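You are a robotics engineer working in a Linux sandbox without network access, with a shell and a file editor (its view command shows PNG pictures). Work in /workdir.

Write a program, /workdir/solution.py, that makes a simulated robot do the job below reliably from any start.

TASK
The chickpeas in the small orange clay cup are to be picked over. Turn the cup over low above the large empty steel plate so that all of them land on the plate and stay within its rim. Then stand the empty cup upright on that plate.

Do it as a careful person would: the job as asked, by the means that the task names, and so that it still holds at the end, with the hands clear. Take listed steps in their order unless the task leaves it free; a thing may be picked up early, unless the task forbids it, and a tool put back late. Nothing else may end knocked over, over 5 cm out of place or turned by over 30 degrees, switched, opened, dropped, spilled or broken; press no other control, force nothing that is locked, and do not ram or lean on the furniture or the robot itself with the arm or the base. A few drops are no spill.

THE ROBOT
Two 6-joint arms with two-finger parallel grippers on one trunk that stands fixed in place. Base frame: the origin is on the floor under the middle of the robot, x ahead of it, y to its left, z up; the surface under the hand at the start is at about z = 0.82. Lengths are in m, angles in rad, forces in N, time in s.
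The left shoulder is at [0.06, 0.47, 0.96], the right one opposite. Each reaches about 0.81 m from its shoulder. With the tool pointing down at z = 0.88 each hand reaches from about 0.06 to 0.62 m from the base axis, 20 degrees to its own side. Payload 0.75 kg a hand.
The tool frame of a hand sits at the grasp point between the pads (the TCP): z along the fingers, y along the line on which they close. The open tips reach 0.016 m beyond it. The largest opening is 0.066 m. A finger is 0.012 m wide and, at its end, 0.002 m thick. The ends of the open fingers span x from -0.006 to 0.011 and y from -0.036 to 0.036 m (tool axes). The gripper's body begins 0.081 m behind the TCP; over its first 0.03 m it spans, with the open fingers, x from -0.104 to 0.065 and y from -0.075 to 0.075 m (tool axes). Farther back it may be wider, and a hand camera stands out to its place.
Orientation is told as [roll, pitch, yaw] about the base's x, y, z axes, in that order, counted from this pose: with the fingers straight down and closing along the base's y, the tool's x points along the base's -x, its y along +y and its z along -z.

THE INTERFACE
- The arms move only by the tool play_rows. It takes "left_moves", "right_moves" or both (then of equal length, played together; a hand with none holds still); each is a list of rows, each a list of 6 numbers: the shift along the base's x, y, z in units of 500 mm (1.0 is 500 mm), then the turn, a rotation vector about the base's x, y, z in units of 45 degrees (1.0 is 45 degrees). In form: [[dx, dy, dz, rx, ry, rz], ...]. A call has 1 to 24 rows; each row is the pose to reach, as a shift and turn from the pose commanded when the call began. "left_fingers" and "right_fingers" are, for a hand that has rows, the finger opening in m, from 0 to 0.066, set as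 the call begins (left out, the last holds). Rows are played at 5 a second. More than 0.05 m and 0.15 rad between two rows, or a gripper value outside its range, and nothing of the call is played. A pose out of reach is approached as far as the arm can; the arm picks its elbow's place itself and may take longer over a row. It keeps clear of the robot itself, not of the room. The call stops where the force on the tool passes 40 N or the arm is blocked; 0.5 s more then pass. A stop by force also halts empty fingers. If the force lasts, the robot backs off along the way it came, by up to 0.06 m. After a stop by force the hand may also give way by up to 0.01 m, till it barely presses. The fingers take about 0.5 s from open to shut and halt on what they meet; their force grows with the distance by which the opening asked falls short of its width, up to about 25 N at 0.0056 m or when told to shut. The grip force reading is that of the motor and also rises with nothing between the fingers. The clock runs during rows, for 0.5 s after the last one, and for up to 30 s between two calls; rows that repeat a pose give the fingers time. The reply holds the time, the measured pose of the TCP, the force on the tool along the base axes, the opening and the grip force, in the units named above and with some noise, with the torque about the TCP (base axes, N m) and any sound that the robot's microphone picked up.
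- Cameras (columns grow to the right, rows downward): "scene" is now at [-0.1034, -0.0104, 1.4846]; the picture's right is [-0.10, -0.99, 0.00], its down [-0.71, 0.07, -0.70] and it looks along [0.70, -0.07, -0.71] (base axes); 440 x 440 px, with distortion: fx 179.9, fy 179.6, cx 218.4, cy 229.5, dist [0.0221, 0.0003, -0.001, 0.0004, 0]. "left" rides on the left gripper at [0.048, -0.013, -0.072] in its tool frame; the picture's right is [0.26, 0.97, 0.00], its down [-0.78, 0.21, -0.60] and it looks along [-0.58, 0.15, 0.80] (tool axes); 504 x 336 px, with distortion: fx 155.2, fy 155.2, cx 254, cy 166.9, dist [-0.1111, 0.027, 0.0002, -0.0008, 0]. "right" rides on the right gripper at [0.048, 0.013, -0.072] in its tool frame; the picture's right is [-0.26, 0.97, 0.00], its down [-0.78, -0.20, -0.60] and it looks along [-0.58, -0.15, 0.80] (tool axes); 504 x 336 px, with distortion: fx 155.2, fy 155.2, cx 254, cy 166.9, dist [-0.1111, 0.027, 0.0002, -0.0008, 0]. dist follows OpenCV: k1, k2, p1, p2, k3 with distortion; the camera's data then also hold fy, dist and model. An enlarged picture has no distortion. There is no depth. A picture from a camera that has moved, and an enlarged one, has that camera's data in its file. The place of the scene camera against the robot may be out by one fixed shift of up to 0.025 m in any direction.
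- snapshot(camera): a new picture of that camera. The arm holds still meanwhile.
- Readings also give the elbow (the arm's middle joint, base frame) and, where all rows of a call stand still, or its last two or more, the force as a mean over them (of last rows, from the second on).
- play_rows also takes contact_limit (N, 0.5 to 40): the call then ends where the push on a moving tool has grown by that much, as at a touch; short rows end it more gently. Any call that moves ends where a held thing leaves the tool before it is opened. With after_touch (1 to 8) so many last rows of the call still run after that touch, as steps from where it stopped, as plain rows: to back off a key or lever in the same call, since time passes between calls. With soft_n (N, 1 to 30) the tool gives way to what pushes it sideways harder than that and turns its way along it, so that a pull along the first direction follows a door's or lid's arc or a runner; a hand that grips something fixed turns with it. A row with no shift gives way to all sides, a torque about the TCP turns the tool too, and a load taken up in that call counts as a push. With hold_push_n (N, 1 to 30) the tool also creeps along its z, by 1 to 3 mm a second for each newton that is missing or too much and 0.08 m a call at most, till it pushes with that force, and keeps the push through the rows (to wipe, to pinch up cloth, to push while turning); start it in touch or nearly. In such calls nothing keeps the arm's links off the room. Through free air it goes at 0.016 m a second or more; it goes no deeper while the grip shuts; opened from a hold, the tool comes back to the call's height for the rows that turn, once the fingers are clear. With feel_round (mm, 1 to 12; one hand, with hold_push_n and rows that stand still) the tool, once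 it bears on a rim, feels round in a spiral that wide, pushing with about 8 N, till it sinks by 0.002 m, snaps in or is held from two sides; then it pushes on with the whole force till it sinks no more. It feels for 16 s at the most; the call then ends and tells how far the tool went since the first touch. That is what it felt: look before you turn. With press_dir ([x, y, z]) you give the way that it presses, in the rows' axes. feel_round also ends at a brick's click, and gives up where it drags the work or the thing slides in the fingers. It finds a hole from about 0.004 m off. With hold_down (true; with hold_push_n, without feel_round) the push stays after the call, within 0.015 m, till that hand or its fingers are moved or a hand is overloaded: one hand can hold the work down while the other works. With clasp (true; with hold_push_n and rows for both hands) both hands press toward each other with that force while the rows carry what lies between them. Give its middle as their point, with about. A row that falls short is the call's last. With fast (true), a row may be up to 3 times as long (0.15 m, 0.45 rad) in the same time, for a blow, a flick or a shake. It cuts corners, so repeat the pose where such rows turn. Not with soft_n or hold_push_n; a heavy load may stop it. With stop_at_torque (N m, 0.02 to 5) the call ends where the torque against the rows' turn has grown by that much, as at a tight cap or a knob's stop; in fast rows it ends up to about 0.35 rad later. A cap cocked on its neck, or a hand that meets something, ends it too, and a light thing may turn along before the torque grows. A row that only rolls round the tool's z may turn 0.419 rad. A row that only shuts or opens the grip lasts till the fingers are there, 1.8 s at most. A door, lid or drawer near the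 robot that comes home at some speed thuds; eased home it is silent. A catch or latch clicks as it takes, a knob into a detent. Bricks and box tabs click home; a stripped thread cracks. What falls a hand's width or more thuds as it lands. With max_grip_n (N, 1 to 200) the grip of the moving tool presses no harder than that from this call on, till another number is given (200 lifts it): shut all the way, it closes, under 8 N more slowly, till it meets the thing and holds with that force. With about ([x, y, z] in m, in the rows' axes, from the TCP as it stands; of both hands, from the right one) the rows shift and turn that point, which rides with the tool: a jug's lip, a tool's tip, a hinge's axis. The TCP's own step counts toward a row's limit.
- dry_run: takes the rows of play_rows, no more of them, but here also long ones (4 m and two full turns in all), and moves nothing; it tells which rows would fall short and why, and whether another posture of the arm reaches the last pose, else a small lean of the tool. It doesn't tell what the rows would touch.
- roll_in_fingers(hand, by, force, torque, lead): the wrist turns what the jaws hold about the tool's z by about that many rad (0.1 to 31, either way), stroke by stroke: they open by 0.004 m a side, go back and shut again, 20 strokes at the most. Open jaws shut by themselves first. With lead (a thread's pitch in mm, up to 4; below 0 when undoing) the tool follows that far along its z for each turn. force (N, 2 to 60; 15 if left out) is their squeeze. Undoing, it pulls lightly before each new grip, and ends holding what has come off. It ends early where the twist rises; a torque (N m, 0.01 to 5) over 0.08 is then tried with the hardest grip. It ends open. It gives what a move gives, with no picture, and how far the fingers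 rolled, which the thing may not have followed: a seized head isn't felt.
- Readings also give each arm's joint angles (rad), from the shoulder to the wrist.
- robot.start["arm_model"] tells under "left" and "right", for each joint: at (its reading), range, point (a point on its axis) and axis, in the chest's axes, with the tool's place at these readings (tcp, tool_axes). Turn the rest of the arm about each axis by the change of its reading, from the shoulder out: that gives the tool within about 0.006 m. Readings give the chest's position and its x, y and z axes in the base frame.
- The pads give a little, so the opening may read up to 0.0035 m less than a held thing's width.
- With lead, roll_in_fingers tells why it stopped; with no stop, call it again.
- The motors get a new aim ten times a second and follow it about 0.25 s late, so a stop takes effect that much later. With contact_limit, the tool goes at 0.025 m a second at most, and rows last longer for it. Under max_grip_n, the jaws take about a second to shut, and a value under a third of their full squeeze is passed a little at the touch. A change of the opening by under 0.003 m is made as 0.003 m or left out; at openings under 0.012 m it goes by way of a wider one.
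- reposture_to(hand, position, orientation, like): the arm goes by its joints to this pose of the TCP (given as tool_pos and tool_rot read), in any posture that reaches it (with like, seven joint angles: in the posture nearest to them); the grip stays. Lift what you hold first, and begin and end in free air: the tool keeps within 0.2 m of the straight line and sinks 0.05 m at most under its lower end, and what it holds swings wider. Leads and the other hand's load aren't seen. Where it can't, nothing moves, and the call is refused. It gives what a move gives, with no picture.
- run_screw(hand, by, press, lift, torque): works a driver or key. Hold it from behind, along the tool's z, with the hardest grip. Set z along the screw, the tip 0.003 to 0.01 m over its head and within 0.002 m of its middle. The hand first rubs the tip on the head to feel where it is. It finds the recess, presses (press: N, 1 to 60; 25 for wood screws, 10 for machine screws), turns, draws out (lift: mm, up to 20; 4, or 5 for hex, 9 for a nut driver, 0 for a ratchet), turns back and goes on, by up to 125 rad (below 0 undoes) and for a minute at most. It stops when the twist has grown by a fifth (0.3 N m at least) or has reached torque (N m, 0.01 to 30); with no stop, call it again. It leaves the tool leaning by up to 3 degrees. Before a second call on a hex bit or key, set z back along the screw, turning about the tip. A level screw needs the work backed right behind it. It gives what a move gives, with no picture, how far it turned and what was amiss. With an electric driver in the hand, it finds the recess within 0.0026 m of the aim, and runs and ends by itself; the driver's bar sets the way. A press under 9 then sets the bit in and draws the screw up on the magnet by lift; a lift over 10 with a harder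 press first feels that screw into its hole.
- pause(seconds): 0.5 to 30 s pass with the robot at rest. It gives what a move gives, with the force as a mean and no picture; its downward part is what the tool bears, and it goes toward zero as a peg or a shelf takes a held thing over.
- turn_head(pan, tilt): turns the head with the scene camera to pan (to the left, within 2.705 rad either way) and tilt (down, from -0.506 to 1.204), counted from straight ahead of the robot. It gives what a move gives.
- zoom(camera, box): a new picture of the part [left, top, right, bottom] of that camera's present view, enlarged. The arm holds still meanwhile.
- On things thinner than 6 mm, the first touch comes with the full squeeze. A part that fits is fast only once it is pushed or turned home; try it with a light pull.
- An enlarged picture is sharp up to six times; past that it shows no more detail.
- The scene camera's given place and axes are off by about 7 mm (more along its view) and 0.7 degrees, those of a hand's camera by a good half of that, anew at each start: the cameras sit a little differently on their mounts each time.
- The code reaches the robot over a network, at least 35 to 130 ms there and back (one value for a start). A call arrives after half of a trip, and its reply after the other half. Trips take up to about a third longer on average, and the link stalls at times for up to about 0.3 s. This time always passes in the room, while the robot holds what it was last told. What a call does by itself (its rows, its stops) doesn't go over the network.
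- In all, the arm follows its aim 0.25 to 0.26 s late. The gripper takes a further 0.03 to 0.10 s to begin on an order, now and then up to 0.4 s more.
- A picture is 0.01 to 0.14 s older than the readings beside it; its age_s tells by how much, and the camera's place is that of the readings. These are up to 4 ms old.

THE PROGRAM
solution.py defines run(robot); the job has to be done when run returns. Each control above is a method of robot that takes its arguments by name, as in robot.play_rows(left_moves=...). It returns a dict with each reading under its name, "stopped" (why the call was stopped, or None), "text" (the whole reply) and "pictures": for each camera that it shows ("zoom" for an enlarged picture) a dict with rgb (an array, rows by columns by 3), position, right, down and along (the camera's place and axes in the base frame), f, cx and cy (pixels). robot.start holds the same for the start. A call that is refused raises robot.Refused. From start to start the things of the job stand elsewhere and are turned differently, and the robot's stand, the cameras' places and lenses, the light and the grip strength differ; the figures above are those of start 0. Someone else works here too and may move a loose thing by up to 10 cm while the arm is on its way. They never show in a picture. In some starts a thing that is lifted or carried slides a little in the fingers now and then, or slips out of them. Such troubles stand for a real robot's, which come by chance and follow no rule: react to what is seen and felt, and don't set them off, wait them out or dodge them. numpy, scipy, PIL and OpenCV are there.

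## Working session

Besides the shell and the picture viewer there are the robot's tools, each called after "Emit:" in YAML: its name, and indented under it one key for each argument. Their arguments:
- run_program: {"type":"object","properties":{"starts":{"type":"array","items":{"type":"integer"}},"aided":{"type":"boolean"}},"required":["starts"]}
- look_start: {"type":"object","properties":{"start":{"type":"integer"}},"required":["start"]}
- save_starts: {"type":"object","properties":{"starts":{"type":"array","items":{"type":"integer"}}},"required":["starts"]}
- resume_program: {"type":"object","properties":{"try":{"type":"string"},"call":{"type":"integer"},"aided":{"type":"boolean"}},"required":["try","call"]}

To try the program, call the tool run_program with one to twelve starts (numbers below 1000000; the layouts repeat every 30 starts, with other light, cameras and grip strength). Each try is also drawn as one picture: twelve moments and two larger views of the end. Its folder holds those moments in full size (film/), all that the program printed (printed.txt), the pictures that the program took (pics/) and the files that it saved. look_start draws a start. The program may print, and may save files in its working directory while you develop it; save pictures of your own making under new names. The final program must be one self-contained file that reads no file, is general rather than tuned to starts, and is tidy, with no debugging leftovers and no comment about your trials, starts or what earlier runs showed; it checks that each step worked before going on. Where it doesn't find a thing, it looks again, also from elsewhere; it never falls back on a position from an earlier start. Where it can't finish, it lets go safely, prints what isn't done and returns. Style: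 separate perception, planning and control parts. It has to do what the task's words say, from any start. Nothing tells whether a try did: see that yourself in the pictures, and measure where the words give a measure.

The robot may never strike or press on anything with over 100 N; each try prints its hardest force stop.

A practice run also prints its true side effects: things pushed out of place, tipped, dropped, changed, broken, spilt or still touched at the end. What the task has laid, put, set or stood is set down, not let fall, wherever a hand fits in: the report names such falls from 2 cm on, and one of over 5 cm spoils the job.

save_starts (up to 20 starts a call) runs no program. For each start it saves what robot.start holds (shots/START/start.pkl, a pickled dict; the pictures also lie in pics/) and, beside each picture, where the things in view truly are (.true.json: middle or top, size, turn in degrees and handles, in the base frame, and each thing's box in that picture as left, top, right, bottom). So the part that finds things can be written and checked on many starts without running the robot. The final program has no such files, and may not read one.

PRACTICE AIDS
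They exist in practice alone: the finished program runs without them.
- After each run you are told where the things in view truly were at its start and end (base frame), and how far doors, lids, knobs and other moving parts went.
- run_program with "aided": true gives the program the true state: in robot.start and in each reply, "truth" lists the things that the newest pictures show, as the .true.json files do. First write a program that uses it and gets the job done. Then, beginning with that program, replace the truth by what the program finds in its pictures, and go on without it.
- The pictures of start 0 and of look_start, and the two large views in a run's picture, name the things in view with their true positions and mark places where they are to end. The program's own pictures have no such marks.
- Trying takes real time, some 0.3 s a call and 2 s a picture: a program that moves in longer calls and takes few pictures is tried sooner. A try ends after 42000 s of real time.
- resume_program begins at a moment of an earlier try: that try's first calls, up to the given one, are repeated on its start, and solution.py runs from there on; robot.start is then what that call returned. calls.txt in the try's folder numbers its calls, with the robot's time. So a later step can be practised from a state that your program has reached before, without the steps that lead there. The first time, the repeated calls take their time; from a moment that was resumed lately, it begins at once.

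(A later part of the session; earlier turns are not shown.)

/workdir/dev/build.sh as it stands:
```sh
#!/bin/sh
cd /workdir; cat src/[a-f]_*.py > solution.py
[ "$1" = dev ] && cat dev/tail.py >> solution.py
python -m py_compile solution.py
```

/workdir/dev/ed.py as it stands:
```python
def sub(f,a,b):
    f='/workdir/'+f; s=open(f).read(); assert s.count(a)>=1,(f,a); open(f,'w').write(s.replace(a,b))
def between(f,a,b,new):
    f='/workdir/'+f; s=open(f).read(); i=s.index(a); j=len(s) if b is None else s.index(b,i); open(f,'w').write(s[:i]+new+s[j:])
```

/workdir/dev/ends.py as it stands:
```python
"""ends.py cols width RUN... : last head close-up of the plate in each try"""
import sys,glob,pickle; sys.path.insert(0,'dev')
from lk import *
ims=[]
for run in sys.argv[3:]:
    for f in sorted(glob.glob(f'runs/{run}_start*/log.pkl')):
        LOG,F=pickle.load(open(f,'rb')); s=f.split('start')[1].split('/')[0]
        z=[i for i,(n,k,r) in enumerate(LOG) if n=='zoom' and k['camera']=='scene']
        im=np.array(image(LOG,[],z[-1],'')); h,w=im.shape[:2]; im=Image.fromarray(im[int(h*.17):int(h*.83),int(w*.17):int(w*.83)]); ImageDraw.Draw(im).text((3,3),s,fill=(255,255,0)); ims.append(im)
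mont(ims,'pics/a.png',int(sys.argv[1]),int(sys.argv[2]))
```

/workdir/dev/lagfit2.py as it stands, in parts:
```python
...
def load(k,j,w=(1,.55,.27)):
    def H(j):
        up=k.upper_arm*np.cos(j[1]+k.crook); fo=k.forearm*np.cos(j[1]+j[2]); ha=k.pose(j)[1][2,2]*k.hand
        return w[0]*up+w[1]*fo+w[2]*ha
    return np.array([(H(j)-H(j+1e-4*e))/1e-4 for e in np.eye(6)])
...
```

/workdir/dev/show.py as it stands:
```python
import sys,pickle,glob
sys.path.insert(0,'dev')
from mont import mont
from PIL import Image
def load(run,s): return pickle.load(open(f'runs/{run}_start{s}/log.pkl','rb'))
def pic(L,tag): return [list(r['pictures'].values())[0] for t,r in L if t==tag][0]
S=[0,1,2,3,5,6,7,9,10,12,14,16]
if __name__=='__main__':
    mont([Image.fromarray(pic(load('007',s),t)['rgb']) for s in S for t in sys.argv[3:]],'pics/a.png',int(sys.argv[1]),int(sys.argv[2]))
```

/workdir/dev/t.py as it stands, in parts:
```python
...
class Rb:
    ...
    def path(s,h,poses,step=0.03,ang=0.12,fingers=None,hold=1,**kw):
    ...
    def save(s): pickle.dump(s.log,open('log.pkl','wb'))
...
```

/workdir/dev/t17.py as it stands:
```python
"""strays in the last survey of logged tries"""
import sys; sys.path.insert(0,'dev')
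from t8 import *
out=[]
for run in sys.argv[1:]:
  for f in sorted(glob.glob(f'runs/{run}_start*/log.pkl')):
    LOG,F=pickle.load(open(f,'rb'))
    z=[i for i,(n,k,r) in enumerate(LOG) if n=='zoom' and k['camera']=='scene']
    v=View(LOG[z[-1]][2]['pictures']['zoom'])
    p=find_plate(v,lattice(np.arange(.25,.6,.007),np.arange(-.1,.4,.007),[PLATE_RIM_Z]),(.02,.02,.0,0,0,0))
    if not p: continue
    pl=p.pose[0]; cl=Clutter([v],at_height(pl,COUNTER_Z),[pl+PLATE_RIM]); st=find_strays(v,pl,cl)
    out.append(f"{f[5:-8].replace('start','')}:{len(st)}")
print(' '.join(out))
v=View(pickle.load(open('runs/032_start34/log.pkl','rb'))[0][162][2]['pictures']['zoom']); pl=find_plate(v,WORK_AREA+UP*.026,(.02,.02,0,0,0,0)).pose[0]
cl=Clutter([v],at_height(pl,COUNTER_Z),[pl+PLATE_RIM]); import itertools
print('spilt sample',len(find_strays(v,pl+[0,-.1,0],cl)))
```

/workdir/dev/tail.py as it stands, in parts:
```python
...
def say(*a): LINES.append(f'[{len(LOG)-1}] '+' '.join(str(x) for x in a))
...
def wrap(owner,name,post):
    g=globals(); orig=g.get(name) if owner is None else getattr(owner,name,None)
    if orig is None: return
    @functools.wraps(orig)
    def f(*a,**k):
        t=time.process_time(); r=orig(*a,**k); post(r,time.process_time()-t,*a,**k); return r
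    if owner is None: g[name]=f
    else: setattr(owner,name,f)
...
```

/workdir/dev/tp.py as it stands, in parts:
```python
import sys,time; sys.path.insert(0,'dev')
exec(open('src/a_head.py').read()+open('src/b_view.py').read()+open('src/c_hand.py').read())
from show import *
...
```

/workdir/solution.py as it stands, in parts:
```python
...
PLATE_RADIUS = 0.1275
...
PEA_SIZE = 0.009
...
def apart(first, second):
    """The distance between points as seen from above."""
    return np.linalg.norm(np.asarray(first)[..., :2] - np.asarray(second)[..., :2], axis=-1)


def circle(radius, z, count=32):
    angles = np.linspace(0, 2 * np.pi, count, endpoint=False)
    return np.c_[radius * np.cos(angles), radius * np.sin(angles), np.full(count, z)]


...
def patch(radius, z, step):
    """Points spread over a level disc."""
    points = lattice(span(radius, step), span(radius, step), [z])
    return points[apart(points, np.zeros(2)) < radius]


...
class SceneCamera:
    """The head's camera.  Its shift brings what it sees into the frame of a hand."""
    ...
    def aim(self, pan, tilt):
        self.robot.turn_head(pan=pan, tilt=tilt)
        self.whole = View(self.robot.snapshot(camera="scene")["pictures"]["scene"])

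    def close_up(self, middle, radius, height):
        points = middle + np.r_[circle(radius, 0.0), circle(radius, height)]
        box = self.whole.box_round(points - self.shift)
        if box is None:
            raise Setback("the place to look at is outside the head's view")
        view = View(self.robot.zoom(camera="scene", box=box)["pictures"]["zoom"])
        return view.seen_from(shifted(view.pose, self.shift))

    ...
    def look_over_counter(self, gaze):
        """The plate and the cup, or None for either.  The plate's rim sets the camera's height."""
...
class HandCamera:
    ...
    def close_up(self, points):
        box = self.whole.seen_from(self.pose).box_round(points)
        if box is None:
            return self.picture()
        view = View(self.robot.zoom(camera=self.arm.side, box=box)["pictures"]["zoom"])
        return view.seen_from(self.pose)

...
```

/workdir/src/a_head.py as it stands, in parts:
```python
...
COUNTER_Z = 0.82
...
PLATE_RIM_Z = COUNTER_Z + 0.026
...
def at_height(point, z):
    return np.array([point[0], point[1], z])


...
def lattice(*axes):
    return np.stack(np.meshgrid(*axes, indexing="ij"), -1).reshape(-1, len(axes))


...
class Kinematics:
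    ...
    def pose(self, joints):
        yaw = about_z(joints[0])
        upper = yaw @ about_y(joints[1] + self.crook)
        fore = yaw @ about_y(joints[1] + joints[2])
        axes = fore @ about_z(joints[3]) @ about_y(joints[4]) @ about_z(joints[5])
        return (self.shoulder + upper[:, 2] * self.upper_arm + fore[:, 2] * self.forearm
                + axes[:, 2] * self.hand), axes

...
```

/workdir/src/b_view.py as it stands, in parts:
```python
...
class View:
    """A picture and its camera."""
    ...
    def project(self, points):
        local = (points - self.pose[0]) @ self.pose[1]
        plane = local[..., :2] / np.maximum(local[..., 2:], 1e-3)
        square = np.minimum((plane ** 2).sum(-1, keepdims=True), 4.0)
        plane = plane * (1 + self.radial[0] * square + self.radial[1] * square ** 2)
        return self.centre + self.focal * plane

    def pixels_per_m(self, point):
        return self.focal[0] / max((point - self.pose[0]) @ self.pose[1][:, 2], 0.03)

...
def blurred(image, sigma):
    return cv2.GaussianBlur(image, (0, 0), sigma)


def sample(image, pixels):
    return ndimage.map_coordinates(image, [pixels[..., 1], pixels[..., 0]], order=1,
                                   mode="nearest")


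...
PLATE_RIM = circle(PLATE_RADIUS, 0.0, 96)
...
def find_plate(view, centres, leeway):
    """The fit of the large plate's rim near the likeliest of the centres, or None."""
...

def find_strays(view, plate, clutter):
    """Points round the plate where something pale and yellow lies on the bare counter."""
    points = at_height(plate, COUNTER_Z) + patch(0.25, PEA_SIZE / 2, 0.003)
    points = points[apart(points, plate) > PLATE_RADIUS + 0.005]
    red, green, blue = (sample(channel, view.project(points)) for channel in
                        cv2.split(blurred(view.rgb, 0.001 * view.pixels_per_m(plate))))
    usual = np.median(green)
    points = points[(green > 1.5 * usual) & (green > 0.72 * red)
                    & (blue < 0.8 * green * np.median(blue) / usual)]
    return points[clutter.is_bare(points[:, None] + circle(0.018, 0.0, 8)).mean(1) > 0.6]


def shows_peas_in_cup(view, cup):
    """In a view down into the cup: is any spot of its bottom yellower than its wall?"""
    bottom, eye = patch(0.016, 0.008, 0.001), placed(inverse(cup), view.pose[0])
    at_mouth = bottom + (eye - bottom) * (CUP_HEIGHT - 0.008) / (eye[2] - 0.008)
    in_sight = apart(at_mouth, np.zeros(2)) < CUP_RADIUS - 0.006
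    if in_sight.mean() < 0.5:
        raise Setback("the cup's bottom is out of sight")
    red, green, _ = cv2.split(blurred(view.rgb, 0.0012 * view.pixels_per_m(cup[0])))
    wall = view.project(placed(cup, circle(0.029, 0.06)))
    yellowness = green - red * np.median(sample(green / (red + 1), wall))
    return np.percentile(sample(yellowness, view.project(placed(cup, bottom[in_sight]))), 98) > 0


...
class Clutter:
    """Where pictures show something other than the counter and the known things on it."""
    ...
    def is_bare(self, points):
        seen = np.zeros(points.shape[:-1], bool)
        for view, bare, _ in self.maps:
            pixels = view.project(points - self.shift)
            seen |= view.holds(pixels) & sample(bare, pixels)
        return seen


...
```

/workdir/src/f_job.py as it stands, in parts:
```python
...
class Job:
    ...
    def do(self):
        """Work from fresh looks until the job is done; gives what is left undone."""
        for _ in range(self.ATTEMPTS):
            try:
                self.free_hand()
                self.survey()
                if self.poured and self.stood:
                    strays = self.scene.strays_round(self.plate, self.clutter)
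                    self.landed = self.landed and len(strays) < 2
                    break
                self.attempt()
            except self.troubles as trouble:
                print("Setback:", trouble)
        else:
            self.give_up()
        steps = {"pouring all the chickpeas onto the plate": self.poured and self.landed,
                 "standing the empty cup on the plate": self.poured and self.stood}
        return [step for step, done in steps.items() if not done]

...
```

```bash
cd /workdir; cat dev/t8.py | head -30; cat > dev/t18.py <<'E'
import sys; sys.path.insert(0,'dev')
from t8 import *
from PIL import Image, ImageDraw
ims=[]
LOG,F=pickle.load(open('runs/036_start105/log.pkl','rb'))
z=[i for i,(n,k,r) in enumerate(LOG) if n=='zoom' and k['camera']=='scene']
v=View(LOG[z[-1]][2]['pictures']['zoom'])
p=find_plate(v,lattice(np.arange(.25,.6,.007),np.arange(-.1,.4,.007),[PLATE_RIM_Z]),(.02,.02,.0,0,0,0))
pl=p.pose[0]; cl=Clutter([v],at_height(pl,COUNTER_Z),[pl+PLATE_RIM]); st=find_strays(v,pl,cl)
im=Image.fromarray(v.rgb.astype(np.uint8)); d=ImageDraw.Draw(im)
for x,y in v.project(st): d.ellipse([x-9,y-9,x+9,y+9],outline='red')
ims.append(im)
v=View(pickle.load(open('runs/032_start34/log.pkl','rb'))[0][162][2]['pictures']['zoom'])
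ims.append(Image.fromarray(v.rgb.astype(np.uint8)))
print([i.size for i in ims])
W=sum(i.width for i in ims); o=Image.new('RGB',(W,max(i.height for i in ims))); x=0
for i in ims: o.paste(i,(x,0)); x+=i.width
o.save('pics/a.png')
E
python dev/t18.py
```

```text
import sys,time,pickle,json,glob; sys.path.insert(0,'dev')
exec(''.join(open(f).read() for f in sorted(glob.glob('src/[a-f]_*.py'))))
from show import *
np.set_printoptions(suppress=True,linewidth=200,precision=2)
class NoC:
    def clearance(s,p): return np.ones(len(p))
def things(s):
    T=[]
    for f in glob.glob(f'/workdir/shots/{s}/pics/*.true.json')+glob.glob(f'/workdir/shots/{s}/*.true.json'):
        t=json.load(open(f)); T+= t if isinstance(t,list) else t['things']
    g=lambda n:np.array(max([x for x in T if x['name']==n],key=lambda x:x['size'][0])['centre'])
    return at_height(g('clay cup'),COUNTER_Z),at_height(g('thali plate'),PLATE_RIM_Z)
if __name__=='__main__':
  for s in range(20):
    st=pickle.load(open(f'shots/{s}/start.pkl','rb')); cup,pl=things(s); cl=NoC()
    if s in S: L=load('007',s); cl=Clutter(View(pic(L,'cup')),cup,[]); f=find_cup(cl.view,cup+lattice(span(.05,.005),span(.05,.005),[0]),(.02,.02,.003,.05,.05,0),np.eye(3)); v=cl.view.seen_from(shifted(cl.view.pose,cup-f.pose[0])); cl=Clutter(v,cup,[cup+CUP_CORNERS,pl+PLATE_RIM,pl+PLATE_RIM-UP*.015])
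    out=[];t=time.time()
    for h in('right','left'):
        k=Kinematics(st,h); p=plan_pour(k,pl,USUAL_GRIP); g=p and plan_grasp(k,cup,pl,cl,p[1][0])
        out.append(f"{h[0]} pour {p and (round(float(p[0]),2),np.round((p[1][0][0]-pl)[:2]*1000),round(float(bearing(p[1][0][1][:,2])),1))} grasp {g and np.round(g,2)}")
    print(s,cup[:2],pl[:2],' | '.join(out),round(time.time()-t,1))
[(440, 440), (440, 440)]
```

View /workdir/pics/a.png

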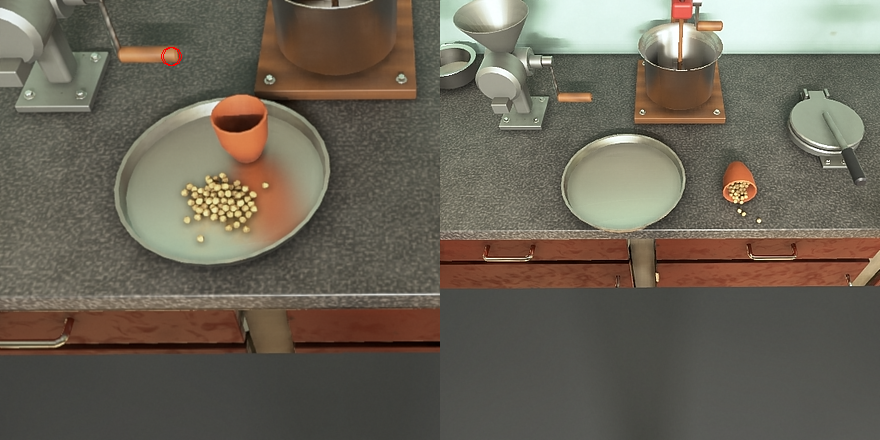

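```bash
cd /workdir; tail -8 runs/032_start34/calls.txt; sed -n 158,166p runs/032_start34/calls.txt; cat dev/exp_resume.py; cat dev/ed.py; grep -l "tipped\|spil" runs/*/printed.txt | head; ls runs | tail -3; ls runs/036_start105
```

```text
204 222.7 s turn_head
205 222.8 s snapshot
206 222.9 s zoom
207 223.9 s zoom
208 226.5 s turn_head
209 226.6 s snapshot
210 226.7 s zoom
211 227.6 s zoom
158 184.1 s play_rows
159 186.3 s reposture_to
160 187.4 s turn_head
161 187.5 s snapshot
162 187.6 s zoom
163 188.4 s zoom
164 190.5 s turn_head
165 190.6 s snapshot
166 190.7 s zoom

# ---- dev shim: make a resumed moment look like a start
_run3=run
def run(robot):
    class P:
        Refused=robot.Refused
        def __getattr__(s,n): return getattr(robot,n)
    p=P(); st=dict(robot.pause(seconds=0.5)); st.setdefault('arm_model',robot.start.get('arm_model') or {'left': {'at': [1.04249, 0.18309, 0.0, 1.23779, 0.00035, 1.73416, 1.04126], 'range': [[-3.05433, 3.05433], [-1.81514, 1.22173], [0.0, 0.0], [0.03491, 3.10669], [-3.05433, 3.05433], [-1.8326, 2.19911], [-3.05433, 3.05433]], 'point': [[0.06, 0.47, -0.048], [0.06, 0.47, 0.0], [0.06, 0.47, 0.0], [0.117, 0.3723, 0.2842], [0.2167, 0.2015, 0.314], [0.2665, 0.1161, 0.329], [0.2658, 0.1173, 0.2242]], 'axis': [[0.0, 0.0, -1.0], [0.8637, 0.504, 0.0], [0.0, 0.0, 0.0], [0.8637, 0.504, 0.0], [-0.4984, 0.854, -0.1493], [0.8637, 0.504, -0.0003], [0.0071, -0.0115, 0.9999]], 'slides': [False, False, False, False, False, False, False], 'tcp': [0.2652, 0.1184, 0.1292], 'tool_axes': [[-1.0, 0.0005, 0.0063], [0.0006, 0.9999, 0.0115], [-0.0063, 0.0115, -0.9999]]}, 'right': {'at': [1.06884, 0.42412, 0.0, 0.88261, -0.00017, 1.85057, 1.06779], 'range': [[-3.05433, 3.05433], [-1.81514, 1.22173], [0.0, 0.0], [0.03491, 3.10669], [-3.05433, 3.05433],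 [-1.8326, 2.19911], [-3.05433, 3.05433]], 'point': [[0.06, -0.47, -0.0481], [0.06, -0.47, 0.0], [0.06, -0.47, 0.0], [0.1455, -0.3142, 0.2489], [0.2384, -0.1449, 0.3011], [0.2849, -0.0603, 0.3272], [0.2841, -0.0618, 0.2225]], 'axis': [[0.0, 0.0, 1.0], [-0.8766, 0.4812, 0.0], [0.0, 0.0, 0.0], [-0.8766, 0.4812, 0.0], [0.4645, 0.8463, 0.2609], [-0.8766, 0.4812, -0.0002], [-0.0074, -0.0139, -0.9999]], 'slides': [False, False, False, False, False, False, False], 'tcp': [0.2835, -0.0631, 0.1275], 'tool_axes': [[-1.0, -0.0001, 0.0066], [-0.0002, 0.9999, -0.0139], [-0.0066, -0.0139, -0.9999]]}})
    st['pictures']={h:robot.snapshot(camera=h)['pictures'][h] for h in('left','right')}; p.start=st
    _run3(p)
def sub(f,a,b):
    f='/workdir/'+f; s=open(f).read(); assert s.count(a)>=1,(f,a); open(f,'w').write(s.replace(a,b))
def between(f,a,b,new):
    f='/workdir/'+f; s=open(f).read(); i=s.index(a); j=len(s) if b is None else s.index(b,i); open(f,'w').write(s[:i]+new+s[j:])
036_start99
037_start72
038_start72
calls.txt
film
film.png
lags.pkl
log.pkl
pics
printed.txt
solution.py
trace.txt
```

```bash
cd /workdir; cp solution.py /tmp/clean_solution.py; cat src/[a-f]_*.py > solution.py; cat >> solution.py <<'E'

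import pickle
def run(robot):
    sc=SceneCamera(robot); sc.aim(0.0,0.88)
    plate,_=sc.look_over_counter((0.0,0.88)); print(plate)
    out=[]
    for d in ([0,0,0],[0,-.06,0],[0,-.1,0],[0,-.14,0]):
        v=sc.close_up(at_height(plate+d,COUNTER_Z),0.26,0.0); out.append((vars(v),plate,plate+d))
    pickle.dump(out,open('spill.pkl','wb'))
E
```

```text
(no output)
```

Emit:
resume_program:
  try: "032_start34"
  call: 162

```text
start 34: the program ran to its end; ended at 193 s after 11 calls; force stops 0; side effects: clay cup tipped; something was spilt; picture: runs/039_start34/film.png
truly, at the start (base frame, m): clay cup middle [0.416, -0.165, 0.855], turned 160.0 degrees; thali plate middle [0.414, 0.073, 0.833], turned 77.0 degrees; puri press lid middle [0.551, -0.39, 0.857], turned to -0.0 degrees (shut 0.0, open 105.0); hand mill crank middle [0.64, 0.216, 0.898], turned to -0.0 degrees (shut 0.0, open 360.0)
truly, at the end (base frame, m): clay cup middle [0.404, -0.164, 0.848], turned -104.0 degrees; thali plate middle [0.414, 0.073, 0.833], turned 77.0 degrees; dough ball middle [0.45, -0.64, 0.839]; puri press lid middle [0.551, -0.39, 0.857], turned to -0.0 degrees (shut 0.0, open 105.0); thali plate middle [0.45, -0.67, 0.833], turned 180.0 degrees; dough ball middle [0.45, -0.7, 0.839]
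truly, parts that move: puri press lid turns from 0 (shut) to 105 (open) degrees: -0 at the start, -0 to -0 on the way, -0 at the end; hand mill crank turns from 0 (shut) to 360 (open) degrees: -0 at the start, -0 to -0 on the way, -0 at the end; churn paddle turns from 0 (shut) to 360 (open) degrees: -0 at the start, -0 to -0 on the way, -0 at the end; churn crank turns from 0 (shut) to 360 (open) degrees: -0 at the start, -0 to -0 on the way, -0 at the end; churn head slides from 0 (shut) to 140 (open) mm: -0 at the start, -0 to -0 on the way, -0 at the end; utensil drawer slides from 0 (shut) to 336 (open) mm: 0 at the start, 0 to 0 on the way, 0 at the end
[0.40805408 0.09213483 0.846     ]
```

```bash
cd /workdir; cp /tmp/clean_solution.py solution.py; python - <<'E'
import sys; sys.path.insert(0,'dev')
from ed import *
between('src/b_view.py','def find_strays','def shows_peas_in_cup','''def find_strays(view, plate, clutter):
    """Points round the plate where a small pale yellow spot lies on the bare counter."""
    points = at_height(plate, COUNTER_Z) + patch(0.25, PEA_SIZE / 2, 0.002)
    points = points[apart(points, plate) > PLATE_RADIUS + 0.005]
    channels = cv2.split(blurred(view.rgb, 0.001 * view.pixels_per_m(plate)))
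    red, green, blue = (sample(channel, view.project(points)) for channel in channels)
    usual = np.median(green)
    points = points[(green > 1.4 * usual) & (green > 0.72 * red)
                    & (blue < 0.85 * green * np.median(blue) / usual)]
    rings = points[:, None] + circle(1.3 * PEA_SIZE, 0.0, 16)
    alone = (sample(channels[0], view.project(rings)) < 1.4 * np.median(red)).all(1)
    return points[alone & (clutter.is_bare(rings).mean(1) > 0.6)]


''')
E
cat > dev/t19.py <<'E'
import sys; sys.path.insert(0,'dev')
from t8 import *
from PIL import Image, ImageDraw
ims=[]
for d,plate,mid in pickle.load(open('runs/039_start34/spill.pkl','rb')):
    v=View.__new__(View); v.__dict__.update(d)
    cl=Clutter([v],at_height(mid,COUNTER_Z),[plate+PLATE_RIM]); st=find_strays(v,mid,cl); print(len(st))
    im=Image.fromarray(v.rgb.astype(np.uint8)); dr=ImageDraw.Draw(im)
    for x,y in v.project(st): dr.ellipse([x-9,y-9,x+9,y+9],outline='red')
    ims.append(im)
ims=ims[1:]
W=sum(i.width for i in ims); o=Image.new('RGB',(W,max(i.height for i in ims))); x=0
for i in ims: o.paste(i,(x,0)); x+=i.width
o.save('pics/a.png')
E
python dev/t19.py; python dev/t17.py 020 025 028 033 034 035 036
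```

```text
0
1
1
2
020_31:0 020_32:0 020_33:0 020_34:0 020_35:0 020_36:0 020_38:0 020_39:0 020_40:0 020_41:0 020_42:0 020_43:0 025_12:0 025_18:0 025_19:0 025_31:0 025_37:0 025_43:0 028_60:0 028_62:0 028_72:0 033_12:0 033_31:0 033_37:0 033_43:0 033_72:0 034_62:0 034_64:0 034_73:0 035_100:0 035_90:0 035_91:0 035_92:0 035_93:0 035_94:0 035_95:0 035_96:0 035_97:0 035_98:0 035_99:0 036_102:0 036_103:0 036_104:0 036_105:0 036_106:0 036_107:0 036_108:0 036_109:0 036_90:0 036_97:0 036_99:0
spilt sample 0
```

View /workdir/pics/a.png

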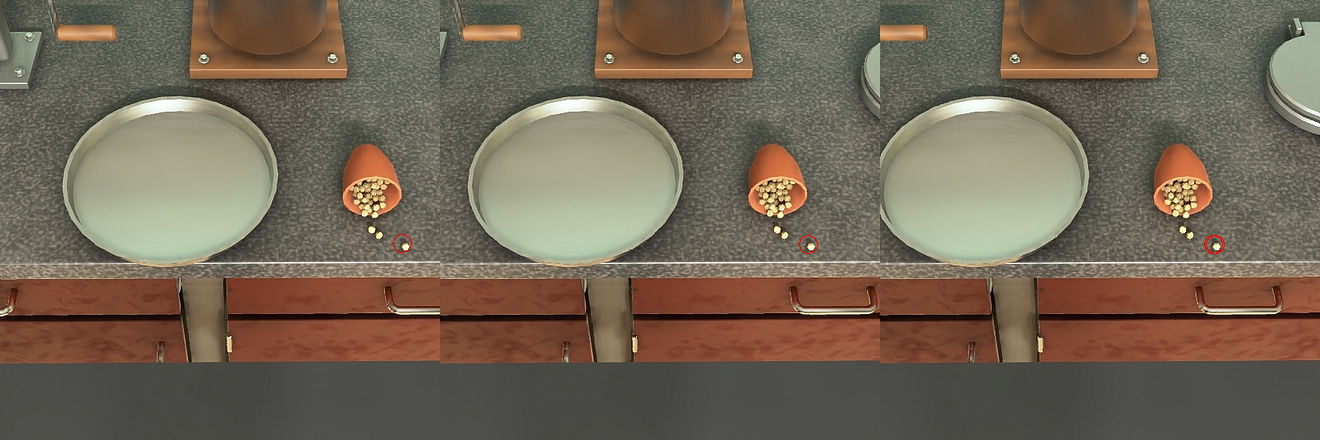

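```bash
cd /workdir; cat > dev/t20.py <<'E'
import sys; sys.path.insert(0,'dev')
from t8 import *
def feats(view,plate,clutter):
    points = at_height(plate, COUNTER_Z) + patch(0.25, PEA_SIZE / 2, 0.002)
    points = points[apart(points, plate) > PLATE_RADIUS + 0.005]
    channels = cv2.split(blurred(view.rgb, 0.001 * view.pixels_per_m(plate)))
    red, green, blue = (sample(channel, view.project(points)) for channel in channels)
    usual = np.median(green); k=(green>1.4*usual)
    rings = points[k][:, None] + circle(1.5 * PEA_SIZE, 0.0, 16)
    alone = (sample(channels[0], view.project(rings)) < 1.4 * np.median(red)).mean(1)
    return np.c_[green[k]/usual,(green/red)[k]/(usual/np.median(red)),(blue/green)[k]/(np.median(blue)/usual),alone,clutter.is_bare(rings).mean(1),points[k][:,:2]]
pos=[];neg=[]
for d,plate,mid in pickle.load(open('runs/039_start34/spill.pkl','rb'))[2:]:
    v=View.__new__(View); v.__dict__.update(d)
    pos.append(feats(v,mid,Clutter([v],at_height(mid,COUNTER_Z),[plate+PLATE_RIM])))
for run in '020 025 028 033 034 035 036'.split():
  for f in sorted(glob.glob(f'runs/{run}_start*/log.pkl')):
    LOG,F=pickle.load(open(f,'rb'))
    z=[i for i,(n,k,r) in enumerate(LOG) if n=='zoom' and k['camera']=='scene']
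    v=View(LOG[z[-1]][2]['pictures']['zoom'])
    p=find_plate(v,lattice(np.arange(.25,.6,.007),np.arange(-.1,.4,.007),[PLATE_RIM_Z]),(.02,.02,.0,0,0,0))
    if p: pl=p.pose[0]; neg.append((f,feats(v,pl,Clutter([v],at_height(pl,COUNTER_Z),[pl+PLATE_RIM]))))
pickle.dump((pos,neg),open('/tmp/stray.pkl','wb'))
E
python dev/t20.py; python - <<'E'
import pickle,numpy as np
np.set_printoptions(suppress=True,precision=2,linewidth=200)
pos,neg=pickle.load(open('/tmp/stray.pkl','rb'))
p=pos[1]; print(p[(p[:,3]>.7)&(p[:,4]>.5)&(p[:,2]<.97)])
for g,gr,b,al,ba in [(1.4,.8,.85,.8,.6),(1.4,.8,.9,.8,.6),(1.4,.85,.9,.8,.6),(1.4,.85,.9,.85,.6),(1.5,.85,.9,.8,.7),(1.6,.85,.92,.8,.7),(1.5,.85,.9,.74,.7)]:
    f=lambda p:int(((p[:,0]>g)&(p[:,1]>gr)&(p[:,2]<b)&(p[:,3]>al)&(p[:,4]>ba)).sum())
    print(g,gr,b,al,ba,[f(p) for p in pos],[(n[5:-8],f(p)) for n,p in neg if f(p)])
E
```

```text
[[ 1.92  1.14  0.96  1.    0.56  0.31 -0.18]
 [ 1.55  1.14  0.96  1.    0.56  0.32 -0.18]
 [ 2.28  1.15  0.94  1.    0.69  0.32 -0.18]
 [ 1.45  1.09  0.89  1.    0.69  0.32 -0.17]
 [ 1.73  1.14  0.95  1.    0.69  0.32 -0.18]
 [ 2.33  1.16  0.95  1.    0.69  0.32 -0.18]
 [ 2.32  1.14  0.92  1.    0.75  0.32 -0.18]
 [ 2.16  1.13  0.89  1.    0.62  0.32 -0.18]
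 [ 1.96  1.1   0.87  1.    0.75  0.32 -0.18]
 [ 1.89  1.07  0.83  1.    0.75  0.32 -0.18]
 [ 1.51  1.06  0.81  1.    0.75  0.32 -0.18]]
1.4 0.8 0.85 0.8 0.6 [2, 2] []
1.4 0.8 0.9 0.8 0.6 [6, 5] []
1.4 0.85 0.9 0.8 0.6 [6, 5] []
1.4 0.85 0.9 0.85 0.6 [6, 5] []
1.5 0.85 0.9 0.8 0.7 [3, 3] []
1.6 0.85 0.92 0.8 0.7 [4, 3] []
1.5 0.85 0.9 0.74 0.7 [3, 3] []
```

```bash
cd /workdir; python - <<'E'
import pickle,numpy as np
np.set_printoptions(suppress=True,precision=2,linewidth=200)
pos,neg=pickle.load(open('/tmp/stray.pkl','rb'))
p=pos[1]; print(p[(p[:,3]>.7)&(p[:,6]<-.1)&(p[:,6]>-.2)&(p[:,5]>.31)&(p[:,5]<.35)])
for g,gr,b,al,ba in [(1.4,.8,.97,.8,.6),(1.6,.8,.97,.8,.6),(1.6,.8,.97,.8,.5),(1.6,.8,.97,.8,.3),(1.6,.8,.97,.85,.3),(1.6,.8,.97,.8,-1),(1.6,.8,2,.8,.5),(1.6,0,2,.9,.5),(1.8,0,2,.8,.5)]:
    f=lambda p:int(((p[:,0]>g)&(p[:,1]>gr)&(p[:,2]<b)&(p[:,3]>al)&(p[:,4]>ba)).sum())
    print(g,gr,b,al,ba,[f(p) for p in pos],[(n[5:-8],f(p)) for n,p in neg if f(p)])
E
```

```text
[[ 1.85  1.15  0.99  1.    0.5   0.31 -0.18]
 [ 2.19  1.16  1.    1.    0.5   0.31 -0.18]
 [ 1.92  1.14  0.96  1.    0.56  0.31 -0.18]
 [ 1.55  1.14  0.96  1.    0.56  0.32 -0.18]
 [ 2.35  1.17  1.    1.    0.69  0.32 -0.18]
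 [ 2.41  1.17  0.98  1.    0.69  0.32 -0.18]
 [ 2.28  1.15  0.94  1.    0.69  0.32 -0.18]
 [ 1.45  1.09  0.89  1.    0.69  0.32 -0.17]
 [ 1.73  1.14  0.95  1.    0.69  0.32 -0.18]
 [ 2.33  1.16  0.95  1.    0.69  0.32 -0.18]
 [ 2.32  1.14  0.92  1.    0.75  0.32 -0.18]
 [ 2.16  1.13  0.89  1.    0.62  0.32 -0.18]
 [ 1.96  1.1   0.87  1.    0.75  0.32 -0.18]
 [ 1.89  1.07  0.83  1.    0.75  0.32 -0.18]
 [ 1.51  1.06  0.81  1.    0.75  0.32 -0.18]]
1.4 0.8 0.97 0.8 0.6 [16, 9] [('036_start107', 4)]
1.6 0.8 0.97 0.8 0.6 [13, 7] []
1.6 0.8 0.97 0.8 0.5 [15, 8] []
1.6 0.8 0.97 0.8 0.3 [29, 8] [('020_start34', 2), ('020_start38', 4), ('020_start39', 1), ('020_start41', 5), ('020_start43', 15), ('025_start18', 1), ('025_start19', 18), ('028_start60', 6), ('034_start64', 2), ('035_start91', 1), ('035_start97', 2), ('036_start103', 2), ('036_start104', 7), ('036_start97', 8)]
1.6 0.8 0.97 0.85 0.3 [29, 8] [('020_start34', 2), ('020_start38', 4), ('020_start39', 1), ('020_start41', 3), ('020_start43', 15), ('025_start18', 1), ('025_start19', 18), ('028_start60', 6), ('034_start64', 2), ('035_start91', 1), ('035_start97', 1), ('036_start103', 2), ('036_start104', 7), ('036_start97', 4)]
1.6 0.8 0.97 0.8 -1 [65, 47] [('020_start31', 13), ('020_start32', 4), ('020_start33', 16), ('020_start34', 54), ('020_start35', 7), ('020_start36', 14), ('020_start38', 33), ('020_start39', 16), ('020_start40', 33), ('020_start41', 50), ('020_start42', 2), ('020_start43', 87), ('025_start12', 1), ('025_start18', 22), ('025_start19', 27), ('025_start31', 15), ('025_start37', 20), ('025_start43', 22), ('028_start60', 72), ('028_start62', 2), ('033_start12', 1), ('033_start31', 17), ('033_start37', 40), ('033_start43', 16), ('034_start62', 2), ('034_start64', 44), ('034_start73', 17), ('035_start100',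 18), ('035_start90', 17), ('035_start91', 19), ('035_start92', 16), ('035_start93', 15), ('035_start94', 11), ('035_start95', 6), ('035_start96', 32), ('035_start97', 48), ('035_start98', 21), ('035_start99', 2), ('036_start103', 18), ('036_start104', 47), ('036_start105', 11), ('036_start106', 9), ('036_start107', 61), ('036_start108', 5), ('036_start109', 13), ('036_start90', 12), ('036_start97', 39), ('036_start99', 23)]
1.6 0.8 2 0.8 0.5 [57, 31] [('020_start31', 25), ('020_start32', 21), ('020_start33', 28), ('020_start34', 24), ('020_start35', 10), ('020_start36', 25), ('020_start38', 12), ('020_start39', 7), ('020_start40', 20), ('020_start41', 15), ('020_start42', 10), ('020_start43', 15), ('025_start12', 7), ('025_start18', 6), ('025_start19', 5), ('025_start31', 20), ('025_start37', 1), ('025_start43', 39), ('028_start60', 14), ('028_start62', 4), ('028_start72', 83), ('033_start12', 12), ('033_start31', 20), ('033_start43', 38), ('033_start72', 16), ('034_start62', 13), ('034_start64', 23), ('034_start73', 23), ('035_start100', 20), ('035_start90', 17), ('035_start91', 5), ('035_start92', 8), ('035_start93', 18), ('035_start94', 24), ('035_start95', 9), ('035_start96', 20), ('035_start97', 3), ('035_start98', 18), ('036_start102', 13), ('036_start103', 14), ('036_start104', 5), ('036_start105', 6), ('036_start106', 36), ('036_start107', 31), ('036_start108', 31), ('036_start109', 10), ('036_start90', 19), ('036_start97', 2), ('036_start99', 9)]
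1.6 0 2 0.9 0.5 [40, 28] [('020_start32', 1), ('020_start33', 4), ('020_start34', 6), ('020_start35', 4), ('020_start36', 9), ('020_start38', 3), ('020_start39', 1), ('020_start40', 4), ('020_start41', 4), ('020_start43', 4), ('025_start12', 2), ('025_start18', 1), ('025_start43', 1), ('028_start60', 2), ('028_start62', 1), ('028_start72', 4), ('033_start12', 3), ('033_start43', 1), ('033_start72', 2), ('034_start62', 1), ('034_start64', 10), ('034_start73', 7), ('035_start100', 5), ('035_start90', 2), ('035_start92', 1), ('035_start93', 3), ('035_start94', 3), ('035_start95', 4), ('035_start96', 3), ('035_start97', 2), ('035_start98', 1), ('036_start102', 3), ('036_start104', 2), ('036_start105', 2), ('036_start106', 9), ('036_start107', 1), ('036_start108', 1), ('036_start109', 2), ('036_start90', 4), ('036_start97', 1)]
1.8 0 2 0.8 0.5 [24, 12] [('020_start32', 2), ('020_start33', 5), ('020_start34', 1), ('020_start36', 2), ('020_start39', 1), ('020_start41', 4), ('020_start43', 3), ('025_start31', 8), ('025_start43', 7), ('028_start72', 21), ('033_start31', 4), ('033_start43', 6), ('033_start72', 1), ('034_start62', 1), ('034_start64', 1), ('034_start73', 1), ('035_start90', 4), ('035_start93', 3), ('035_start94', 2), ('035_start96', 4), ('035_start98', 4), ('036_start102', 1), ('036_start103', 2), ('036_start107', 8), ('036_start108', 3), ('036_start109', 1), ('036_start90', 1)]
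```

```bash
cd /workdir; python - <<'E'
import pickle,numpy as np
pos,neg=pickle.load(open('/tmp/stray.pkl','rb'))
for g,gr,b,al,ba in [(1.6,0,.96,.8,.55),(1.6,.8,.96,.8,.55),(1.6,.9,.96,.8,.55)]:
    f=lambda p:int(((p[:,0]>g)&(p[:,1]>gr)&(p[:,2]<b)&(p[:,3]>al)&(p[:,4]>ba)).sum())
    print(g,gr,b,al,ba,[f(p) for p in pos],[(n[5:-8],f(p)) for n,p in neg if f(p)])
import sys; sys.path.insert(0,'dev')
from ed import *
between('src/b_view.py','def find_strays','def shows_peas_in_cup','''def find_strays(view, plate, clutter):
    """Points round the plate where a small pale yellow spot lies on the bare counter."""
    points = at_height(plate, COUNTER_Z) + patch(0.25, PEA_SIZE / 2, 0.002)
    points = points[apart(points, plate) > PLATE_RADIUS + 0.005]
    channels = cv2.split(blurred(view.rgb, 0.001 * view.pixels_per_m(plate)))
    colours = np.array([sample(channel, view.project(points)) for channel in channels])
    counter = np.median(colours, axis=1, keepdims=True)
    red, green, blue = colours / counter
    points = points[(green > 1.6) & (green > 0.8 * red) & (blue < 0.96 * green)]
    rings = points[:, None] + circle(1.5 * PEA_SIZE, 0.0, 16)
    dark = sample(channels[0], view.project(rings)) < 1.4 * counter[0]
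    return points[(dark.mean(1) > 0.8) & (clutter.is_bare(rings).mean(1) > 0.55)]


''')
sub('src/f_job.py','len(strays) < 2','len(strays) < 3')
E
python dev/t19.py; python dev/t17.py 020 025 028 033 034 035 036
```

```text
1.6 0 0.96 0.8 0.55 [15, 8] []
1.6 0.8 0.96 0.8 0.55 [15, 8] []
1.6 0.9 0.96 0.8 0.55 [15, 8] []
0
18
15
8
020_31:0 020_32:0 020_33:0 020_34:0 020_35:0 020_36:0 020_38:0 020_39:0 020_40:0 020_41:0 020_42:0 020_43:0 025_12:0 025_18:0 025_19:0 025_31:0 025_37:0 025_43:0 028_60:0 028_62:0 028_72:0 033_12:0 033_31:0 033_37:0 033_43:0 033_72:0 034_62:0 034_64:0 034_73:0 035_100:0 035_90:0 035_91:0 035_92:0 035_93:0 035_94:0 035_95:0 035_96:0 035_97:0 035_98:0 035_99:0 036_102:0 036_103:0 036_104:0 036_105:0 036_106:0 036_107:0 036_108:0 036_109:0 036_90:0 036_97:0 036_99:0
spilt sample 13
```

```bash
cd /workdir; sed -n '/^def find_strays/,/^def shows/p' src/b_view.py; grep -n "strays" src/f_job.py; timeout 400 python dev/fake.py 0 30 | tail -5; dev/build.sh dev; cat >> solution.py <<'E'

# ---- dev: the head misses the cup in its first survey
_loc=SceneCamera.look_over_counter; _N=[0]
def _miss(s,g):
    p,c=_loc(s,g); _N[0]+=1
    if _N[0]<=5: say('head would have',c); return p,None
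    return p,c
SceneCamera.look_over_counter=_miss
wrap(HandCamera,'cup_anywhere',lambda r,t,s: say('  ANYWHERE',s.arm.side,r if r is None else r*1000,'%.1fs'%t))
E
python -m py_compile solution.py
```

```text
def find_strays(view, plate, clutter):
    """Points round the plate where a small pale yellow spot lies on the bare counter."""
    points = at_height(plate, COUNTER_Z) + patch(0.25, PEA_SIZE / 2, 0.002)
    points = points[apart(points, plate) > PLATE_RADIUS + 0.005]
    channels = cv2.split(blurred(view.rgb, 0.001 * view.pixels_per_m(plate)))
    colours = np.array([sample(channel, view.project(points)) for channel in channels])
    counter = np.median(colours, axis=1, keepdims=True)
    red, green, blue = colours / counter
    points = points[(green > 1.6) & (green > 0.8 * red) & (blue < 0.96 * green)]
    rings = points[:, None] + circle(1.5 * PEA_SIZE, 0.0, 16)
    dark = sample(channels[0], view.project(rings)) < 1.4 * counter[0]
    return points[(dark.mean(1) > 0.8) & (clutter.is_bare(rings).mean(1) > 0.55)]


def shows_peas_in_cup(view, cup):
45:                    strays = self.scene.strays_round(self.plate, self.clutter)
46:                    self.landed = self.landed and len(strays) < 3
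0 of 30 flagged; 0 not done
```

Emit:
run_program:
  starts: [120,123,127]

```text
start 120: the program ran to its end; ended at 161 s after 139 calls; force stops 0; side effects: none; picture: runs/040_start120/film.png
truly, at the start (base frame, m): clay cup middle [0.561, -0.253, 0.855], turned -98.0 degrees; thali plate middle [0.408, 0.052, 0.833], turned 87.0 degrees; puri press lid middle [0.551, -0.39, 0.857], turned to -0.0 degrees (shut 0.0, open 105.0); churn crank middle [0.73, -0.104, 1.022], turned to -0.0 degrees (shut 0.0, open 360.0); dough ball middle [0.45, -0.64, 0.839]; utensil drawer middle [0.493, -0.25, 0.679], slid to 0.0 (shut 0.0, open 0.336); hand mill crank middle [0.64, 0.216, 0.898], turned to -0.0 degrees (shut 0.0, open 360.0); thali plate middle [0.45, -0.67, 0.833], turned 180.0 degrees
truly, at the end (base frame, m): clay cup middle [0.454, 0.015, 0.859], turned -26.0 degrees; thali plate middle [0.408, 0.052, 0.833], turned 87.0 degrees; puri press lid middle [0.551, -0.39, 0.857], turned to -0.0 degrees (shut 0.0, open 105.0); dough ball middle [0.45, -0.64, 0.839]; thali plate middle [0.45, -0.67, 0.833], turned 180.0 degrees; dough ball middle [0.45, -0.7, 0.839]
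truly, parts that move: puri press lid turns from 0 (shut) to 105 (open) degrees: -0 at the start, -0 to -0 on the way, -0 at the end; churn crank turns from 0 (shut) to 360 (open) degrees: -0 at the start, -0 to -0 on the way, -0 at the end; utensil drawer slides from 0 (shut) to 336 (open) mm: 0 at the start, 0 to 0 on the way, 0 at the end; hand mill crank turns from 0 (shut) to 360 (open) degrees: -0 at the start, -0 to -0 on the way, -0 at the end; stove right knob turns from 0 (shut) to 150 (open) degrees: -0 at the start, -0 to -0 on the way, -0 at the end; churn paddle turns from 0 (shut) to 360 (open) degrees: -0 at the start, -0 to -0 on the way, -0 at the end; churn head slides from 0 (shut) to 140 (open) mm: -0 at the start, -0 to -0 on the way, -0 at the end; masala drawer slides from 0 (shut) to 336 (open) mm: 0 at the start, 0 to 0 on the way, 0 at the end
Done.

start 123: the program ran to its end; ended at 152 s after 125 calls; force stops 0; side effects: none; picture: runs/040_start123/film.png
truly, at the start (base frame, m): clay cup middle [0.476, -0.252, 0.855], turned -83.0 degrees; thali plate middle [0.467, 0.103, 0.833], turned 86.0 degrees; puri press lid middle [0.601, -0.34, 0.857], turned to -0.0 degrees (shut 0.0, open 105.0)
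truly, at the end (base frame, m): clay cup middle [0.492, 0.055, 0.859], turned -14.0 degrees; thali plate middle [0.467, 0.103, 0.833], turned 86.0 degrees; dough ball middle [0.5, -0.59, 0.839]; thali plate middle [0.5, -0.62, 0.833], turned 180.0 degrees; dough ball middle [0.5, -0.65, 0.839]; puri press lid middle [0.601, -0.34, 0.857], turned to -0.0 degrees (shut 0.0, open 105.0)
truly, parts that move: puri press lid turns from 0 (shut) to 105 (open) degrees: -0 at the start, -0 to -0 on the way, -0 at the end; churn paddle turns from 0 (shut) to 360 (open) degrees: -0 at the start, -0 to -0 on the way, -0 at the end; churn crank turns from 0 (shut) to 360 (open) degrees: -0 at the start, -0 to -0 on the way, -0 at the end; utensil drawer slides from 0 (shut) to 336 (open) mm: 0 at the start, 0 to 0 on the way, 0 at the end; churn head slides from 0 (shut) to 140 (open) mm: -0 at the start, -0 to -0 on the way, -0 at the end; hand mill crank turns from 0 (shut) to 360 (open) degrees: -0 at the start, -0 to -0 on the way, -0 at the end; masala drawer slides from 0 (shut) to 336 (open) mm: 0 at the start, 0 to 0 on the way, 0 at the end
Done.

start 127: the program ran to its end; ended at 218 s after 184 calls; force stops 0; side effects: none; picture: runs/040_start127/film.png
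truly, at the start (base frame, m): clay cup middle [0.413, -0.181, 0.855], turned -95.0 degrees; thali plate middle [0.408, 0.293, 0.833], turned 2.0 degrees; hand mill crank middle [0.64, 0.316, 0.898], turned to -0.0 degrees (shut 0.0, open 360.0); puri press lid middle [0.551, -0.29, 0.857], turned to -0.0 degrees (shut 0.0, open 105.0); churn pot middle [0.7, 0.05, 0.906], turned 180.0 degrees; churn paddle middle [0.7, 0.05, 0.889], turned to -0.0 degrees (shut 0.0, open 360.0); churn head middle [0.752, 0.05, 1.066], slid to -0.0 (shut 0.0, open 0.14); churn crank middle [0.73, -0.004, 1.022], turned to -0.0 degrees (shut 0.0, open 360.0)
truly, at the end (base frame, m): clay cup middle [0.478, 0.3, 0.859], turned -39.0 degrees; thali plate middle [0.408, 0.293, 0.833], turned 2.0 degrees; dough ball middle [0.45, -0.54, 0.839]; thali plate middle [0.45, -0.57, 0.833], turned 180.0 degrees; dough ball middle [0.45, -0.6, 0.839]; puri press lid middle [0.551, -0.29, 0.857], turned to -0.0 degrees (shut 0.0, open 105.0); hand mill crank middle [0.64, 0.316, 0.898], turned to -0.0 degrees (shut 0.0, open 360.0)
truly, parts that move: hand mill crank turns from 0 (shut) to 360 (open) degrees: -0 at the start, -0 to -0 on the way, -0 at the end; puri press lid turns from 0 (shut) to 105 (open) degrees: -0 at the start, -0 to -0 on the way, -0 at the end; churn paddle turns from 0 (shut) to 360 (open) degrees: -0 at the start, -0 to -0 on the way, -0 at the end; churn head slides from 0 (shut) to 140 (open) mm: -0 at the start, -0 to -0 on the way, -0 at the end; churn crank turns from 0 (shut) to 360 (open) degrees: -0 at the start, -0 to -0 on the way, -0 at the end; utensil drawer slides from 0 (shut) to 336 (open) mm: 0 at the start, 0 to 0 on the way, 0 at the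 end; masala drawer slides from 0 (shut) to 336 (open) mm: 0 at the start, 0 to 0 on the way, 0 at the end
Done.
```

```bash
cd /workdir; grep -H "ANYWHERE\|SETBACK\|head would\|STRAYS\|search_by" runs/040_start*/trace.txt | cut -c1-170; python dev/ends.py 3 440 040
```

```text
runs/040_start120/trace.txt:[7] head would have [ 0.6 -0.3  0.8]
runs/040_start120/trace.txt:[12] head would have [ 0.6 -0.3  0.8]
runs/040_start120/trace.txt:[16] head would have None
runs/040_start120/trace.txt:[21] head would have [ 0.6 -0.3  0.8]
runs/040_start120/trace.txt:[26] head would have [ 0.6 -0.3  0.8]
runs/040_start120/trace.txt:[26] == search_by_hand t=17.6
runs/040_start120/trace.txt:[29]   ANYWHERE right [ 543.5 -271.7  820. ] 2.7s
runs/040_start120/trace.txt:[139]   STRAYS 0
runs/040_start123/trace.txt:[7] head would have [ 0.5 -0.3  0.8]
runs/040_start123/trace.txt:[12] head would have [ 0.5 -0.3  0.8]
runs/040_start123/trace.txt:[16] head would have None
runs/040_start123/trace.txt:[21] head would have [ 0.5 -0.3  0.8]
runs/040_start123/trace.txt:[26] head would have [ 0.5 -0.3  0.8]
runs/040_start123/trace.txt:[26] == search_by_hand t=17.6
runs/040_start123/trace.txt:[29]   ANYWHERE right [ 473.4 -260.9  820. ] 3.2s
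runs/040_start123/trace.txt:[125]   STRAYS 0
runs/040_start127/trace.txt:[7] head would have [ 0.4 -0.2  0.8]
runs/040_start127/trace.txt:[12] head would have [ 0.4 -0.2  0.8]
runs/040_start127/trace.txt:[17] head would have [ 0.4 -0.2  0.8]
runs/040_start127/trace.txt:[20] head would have None
runs/040_start127/trace.txt:[25] head would have [ 0.4 -0.2  0.8]
runs/040_start127/trace.txt:[25] == search_by_hand t=17.3
runs/040_start127/trace.txt:[28]   ANYWHERE right [ 413.8 -202.9  820. ] 2.1s
runs/040_start127/trace.txt:[184]   STRAYS 0
```

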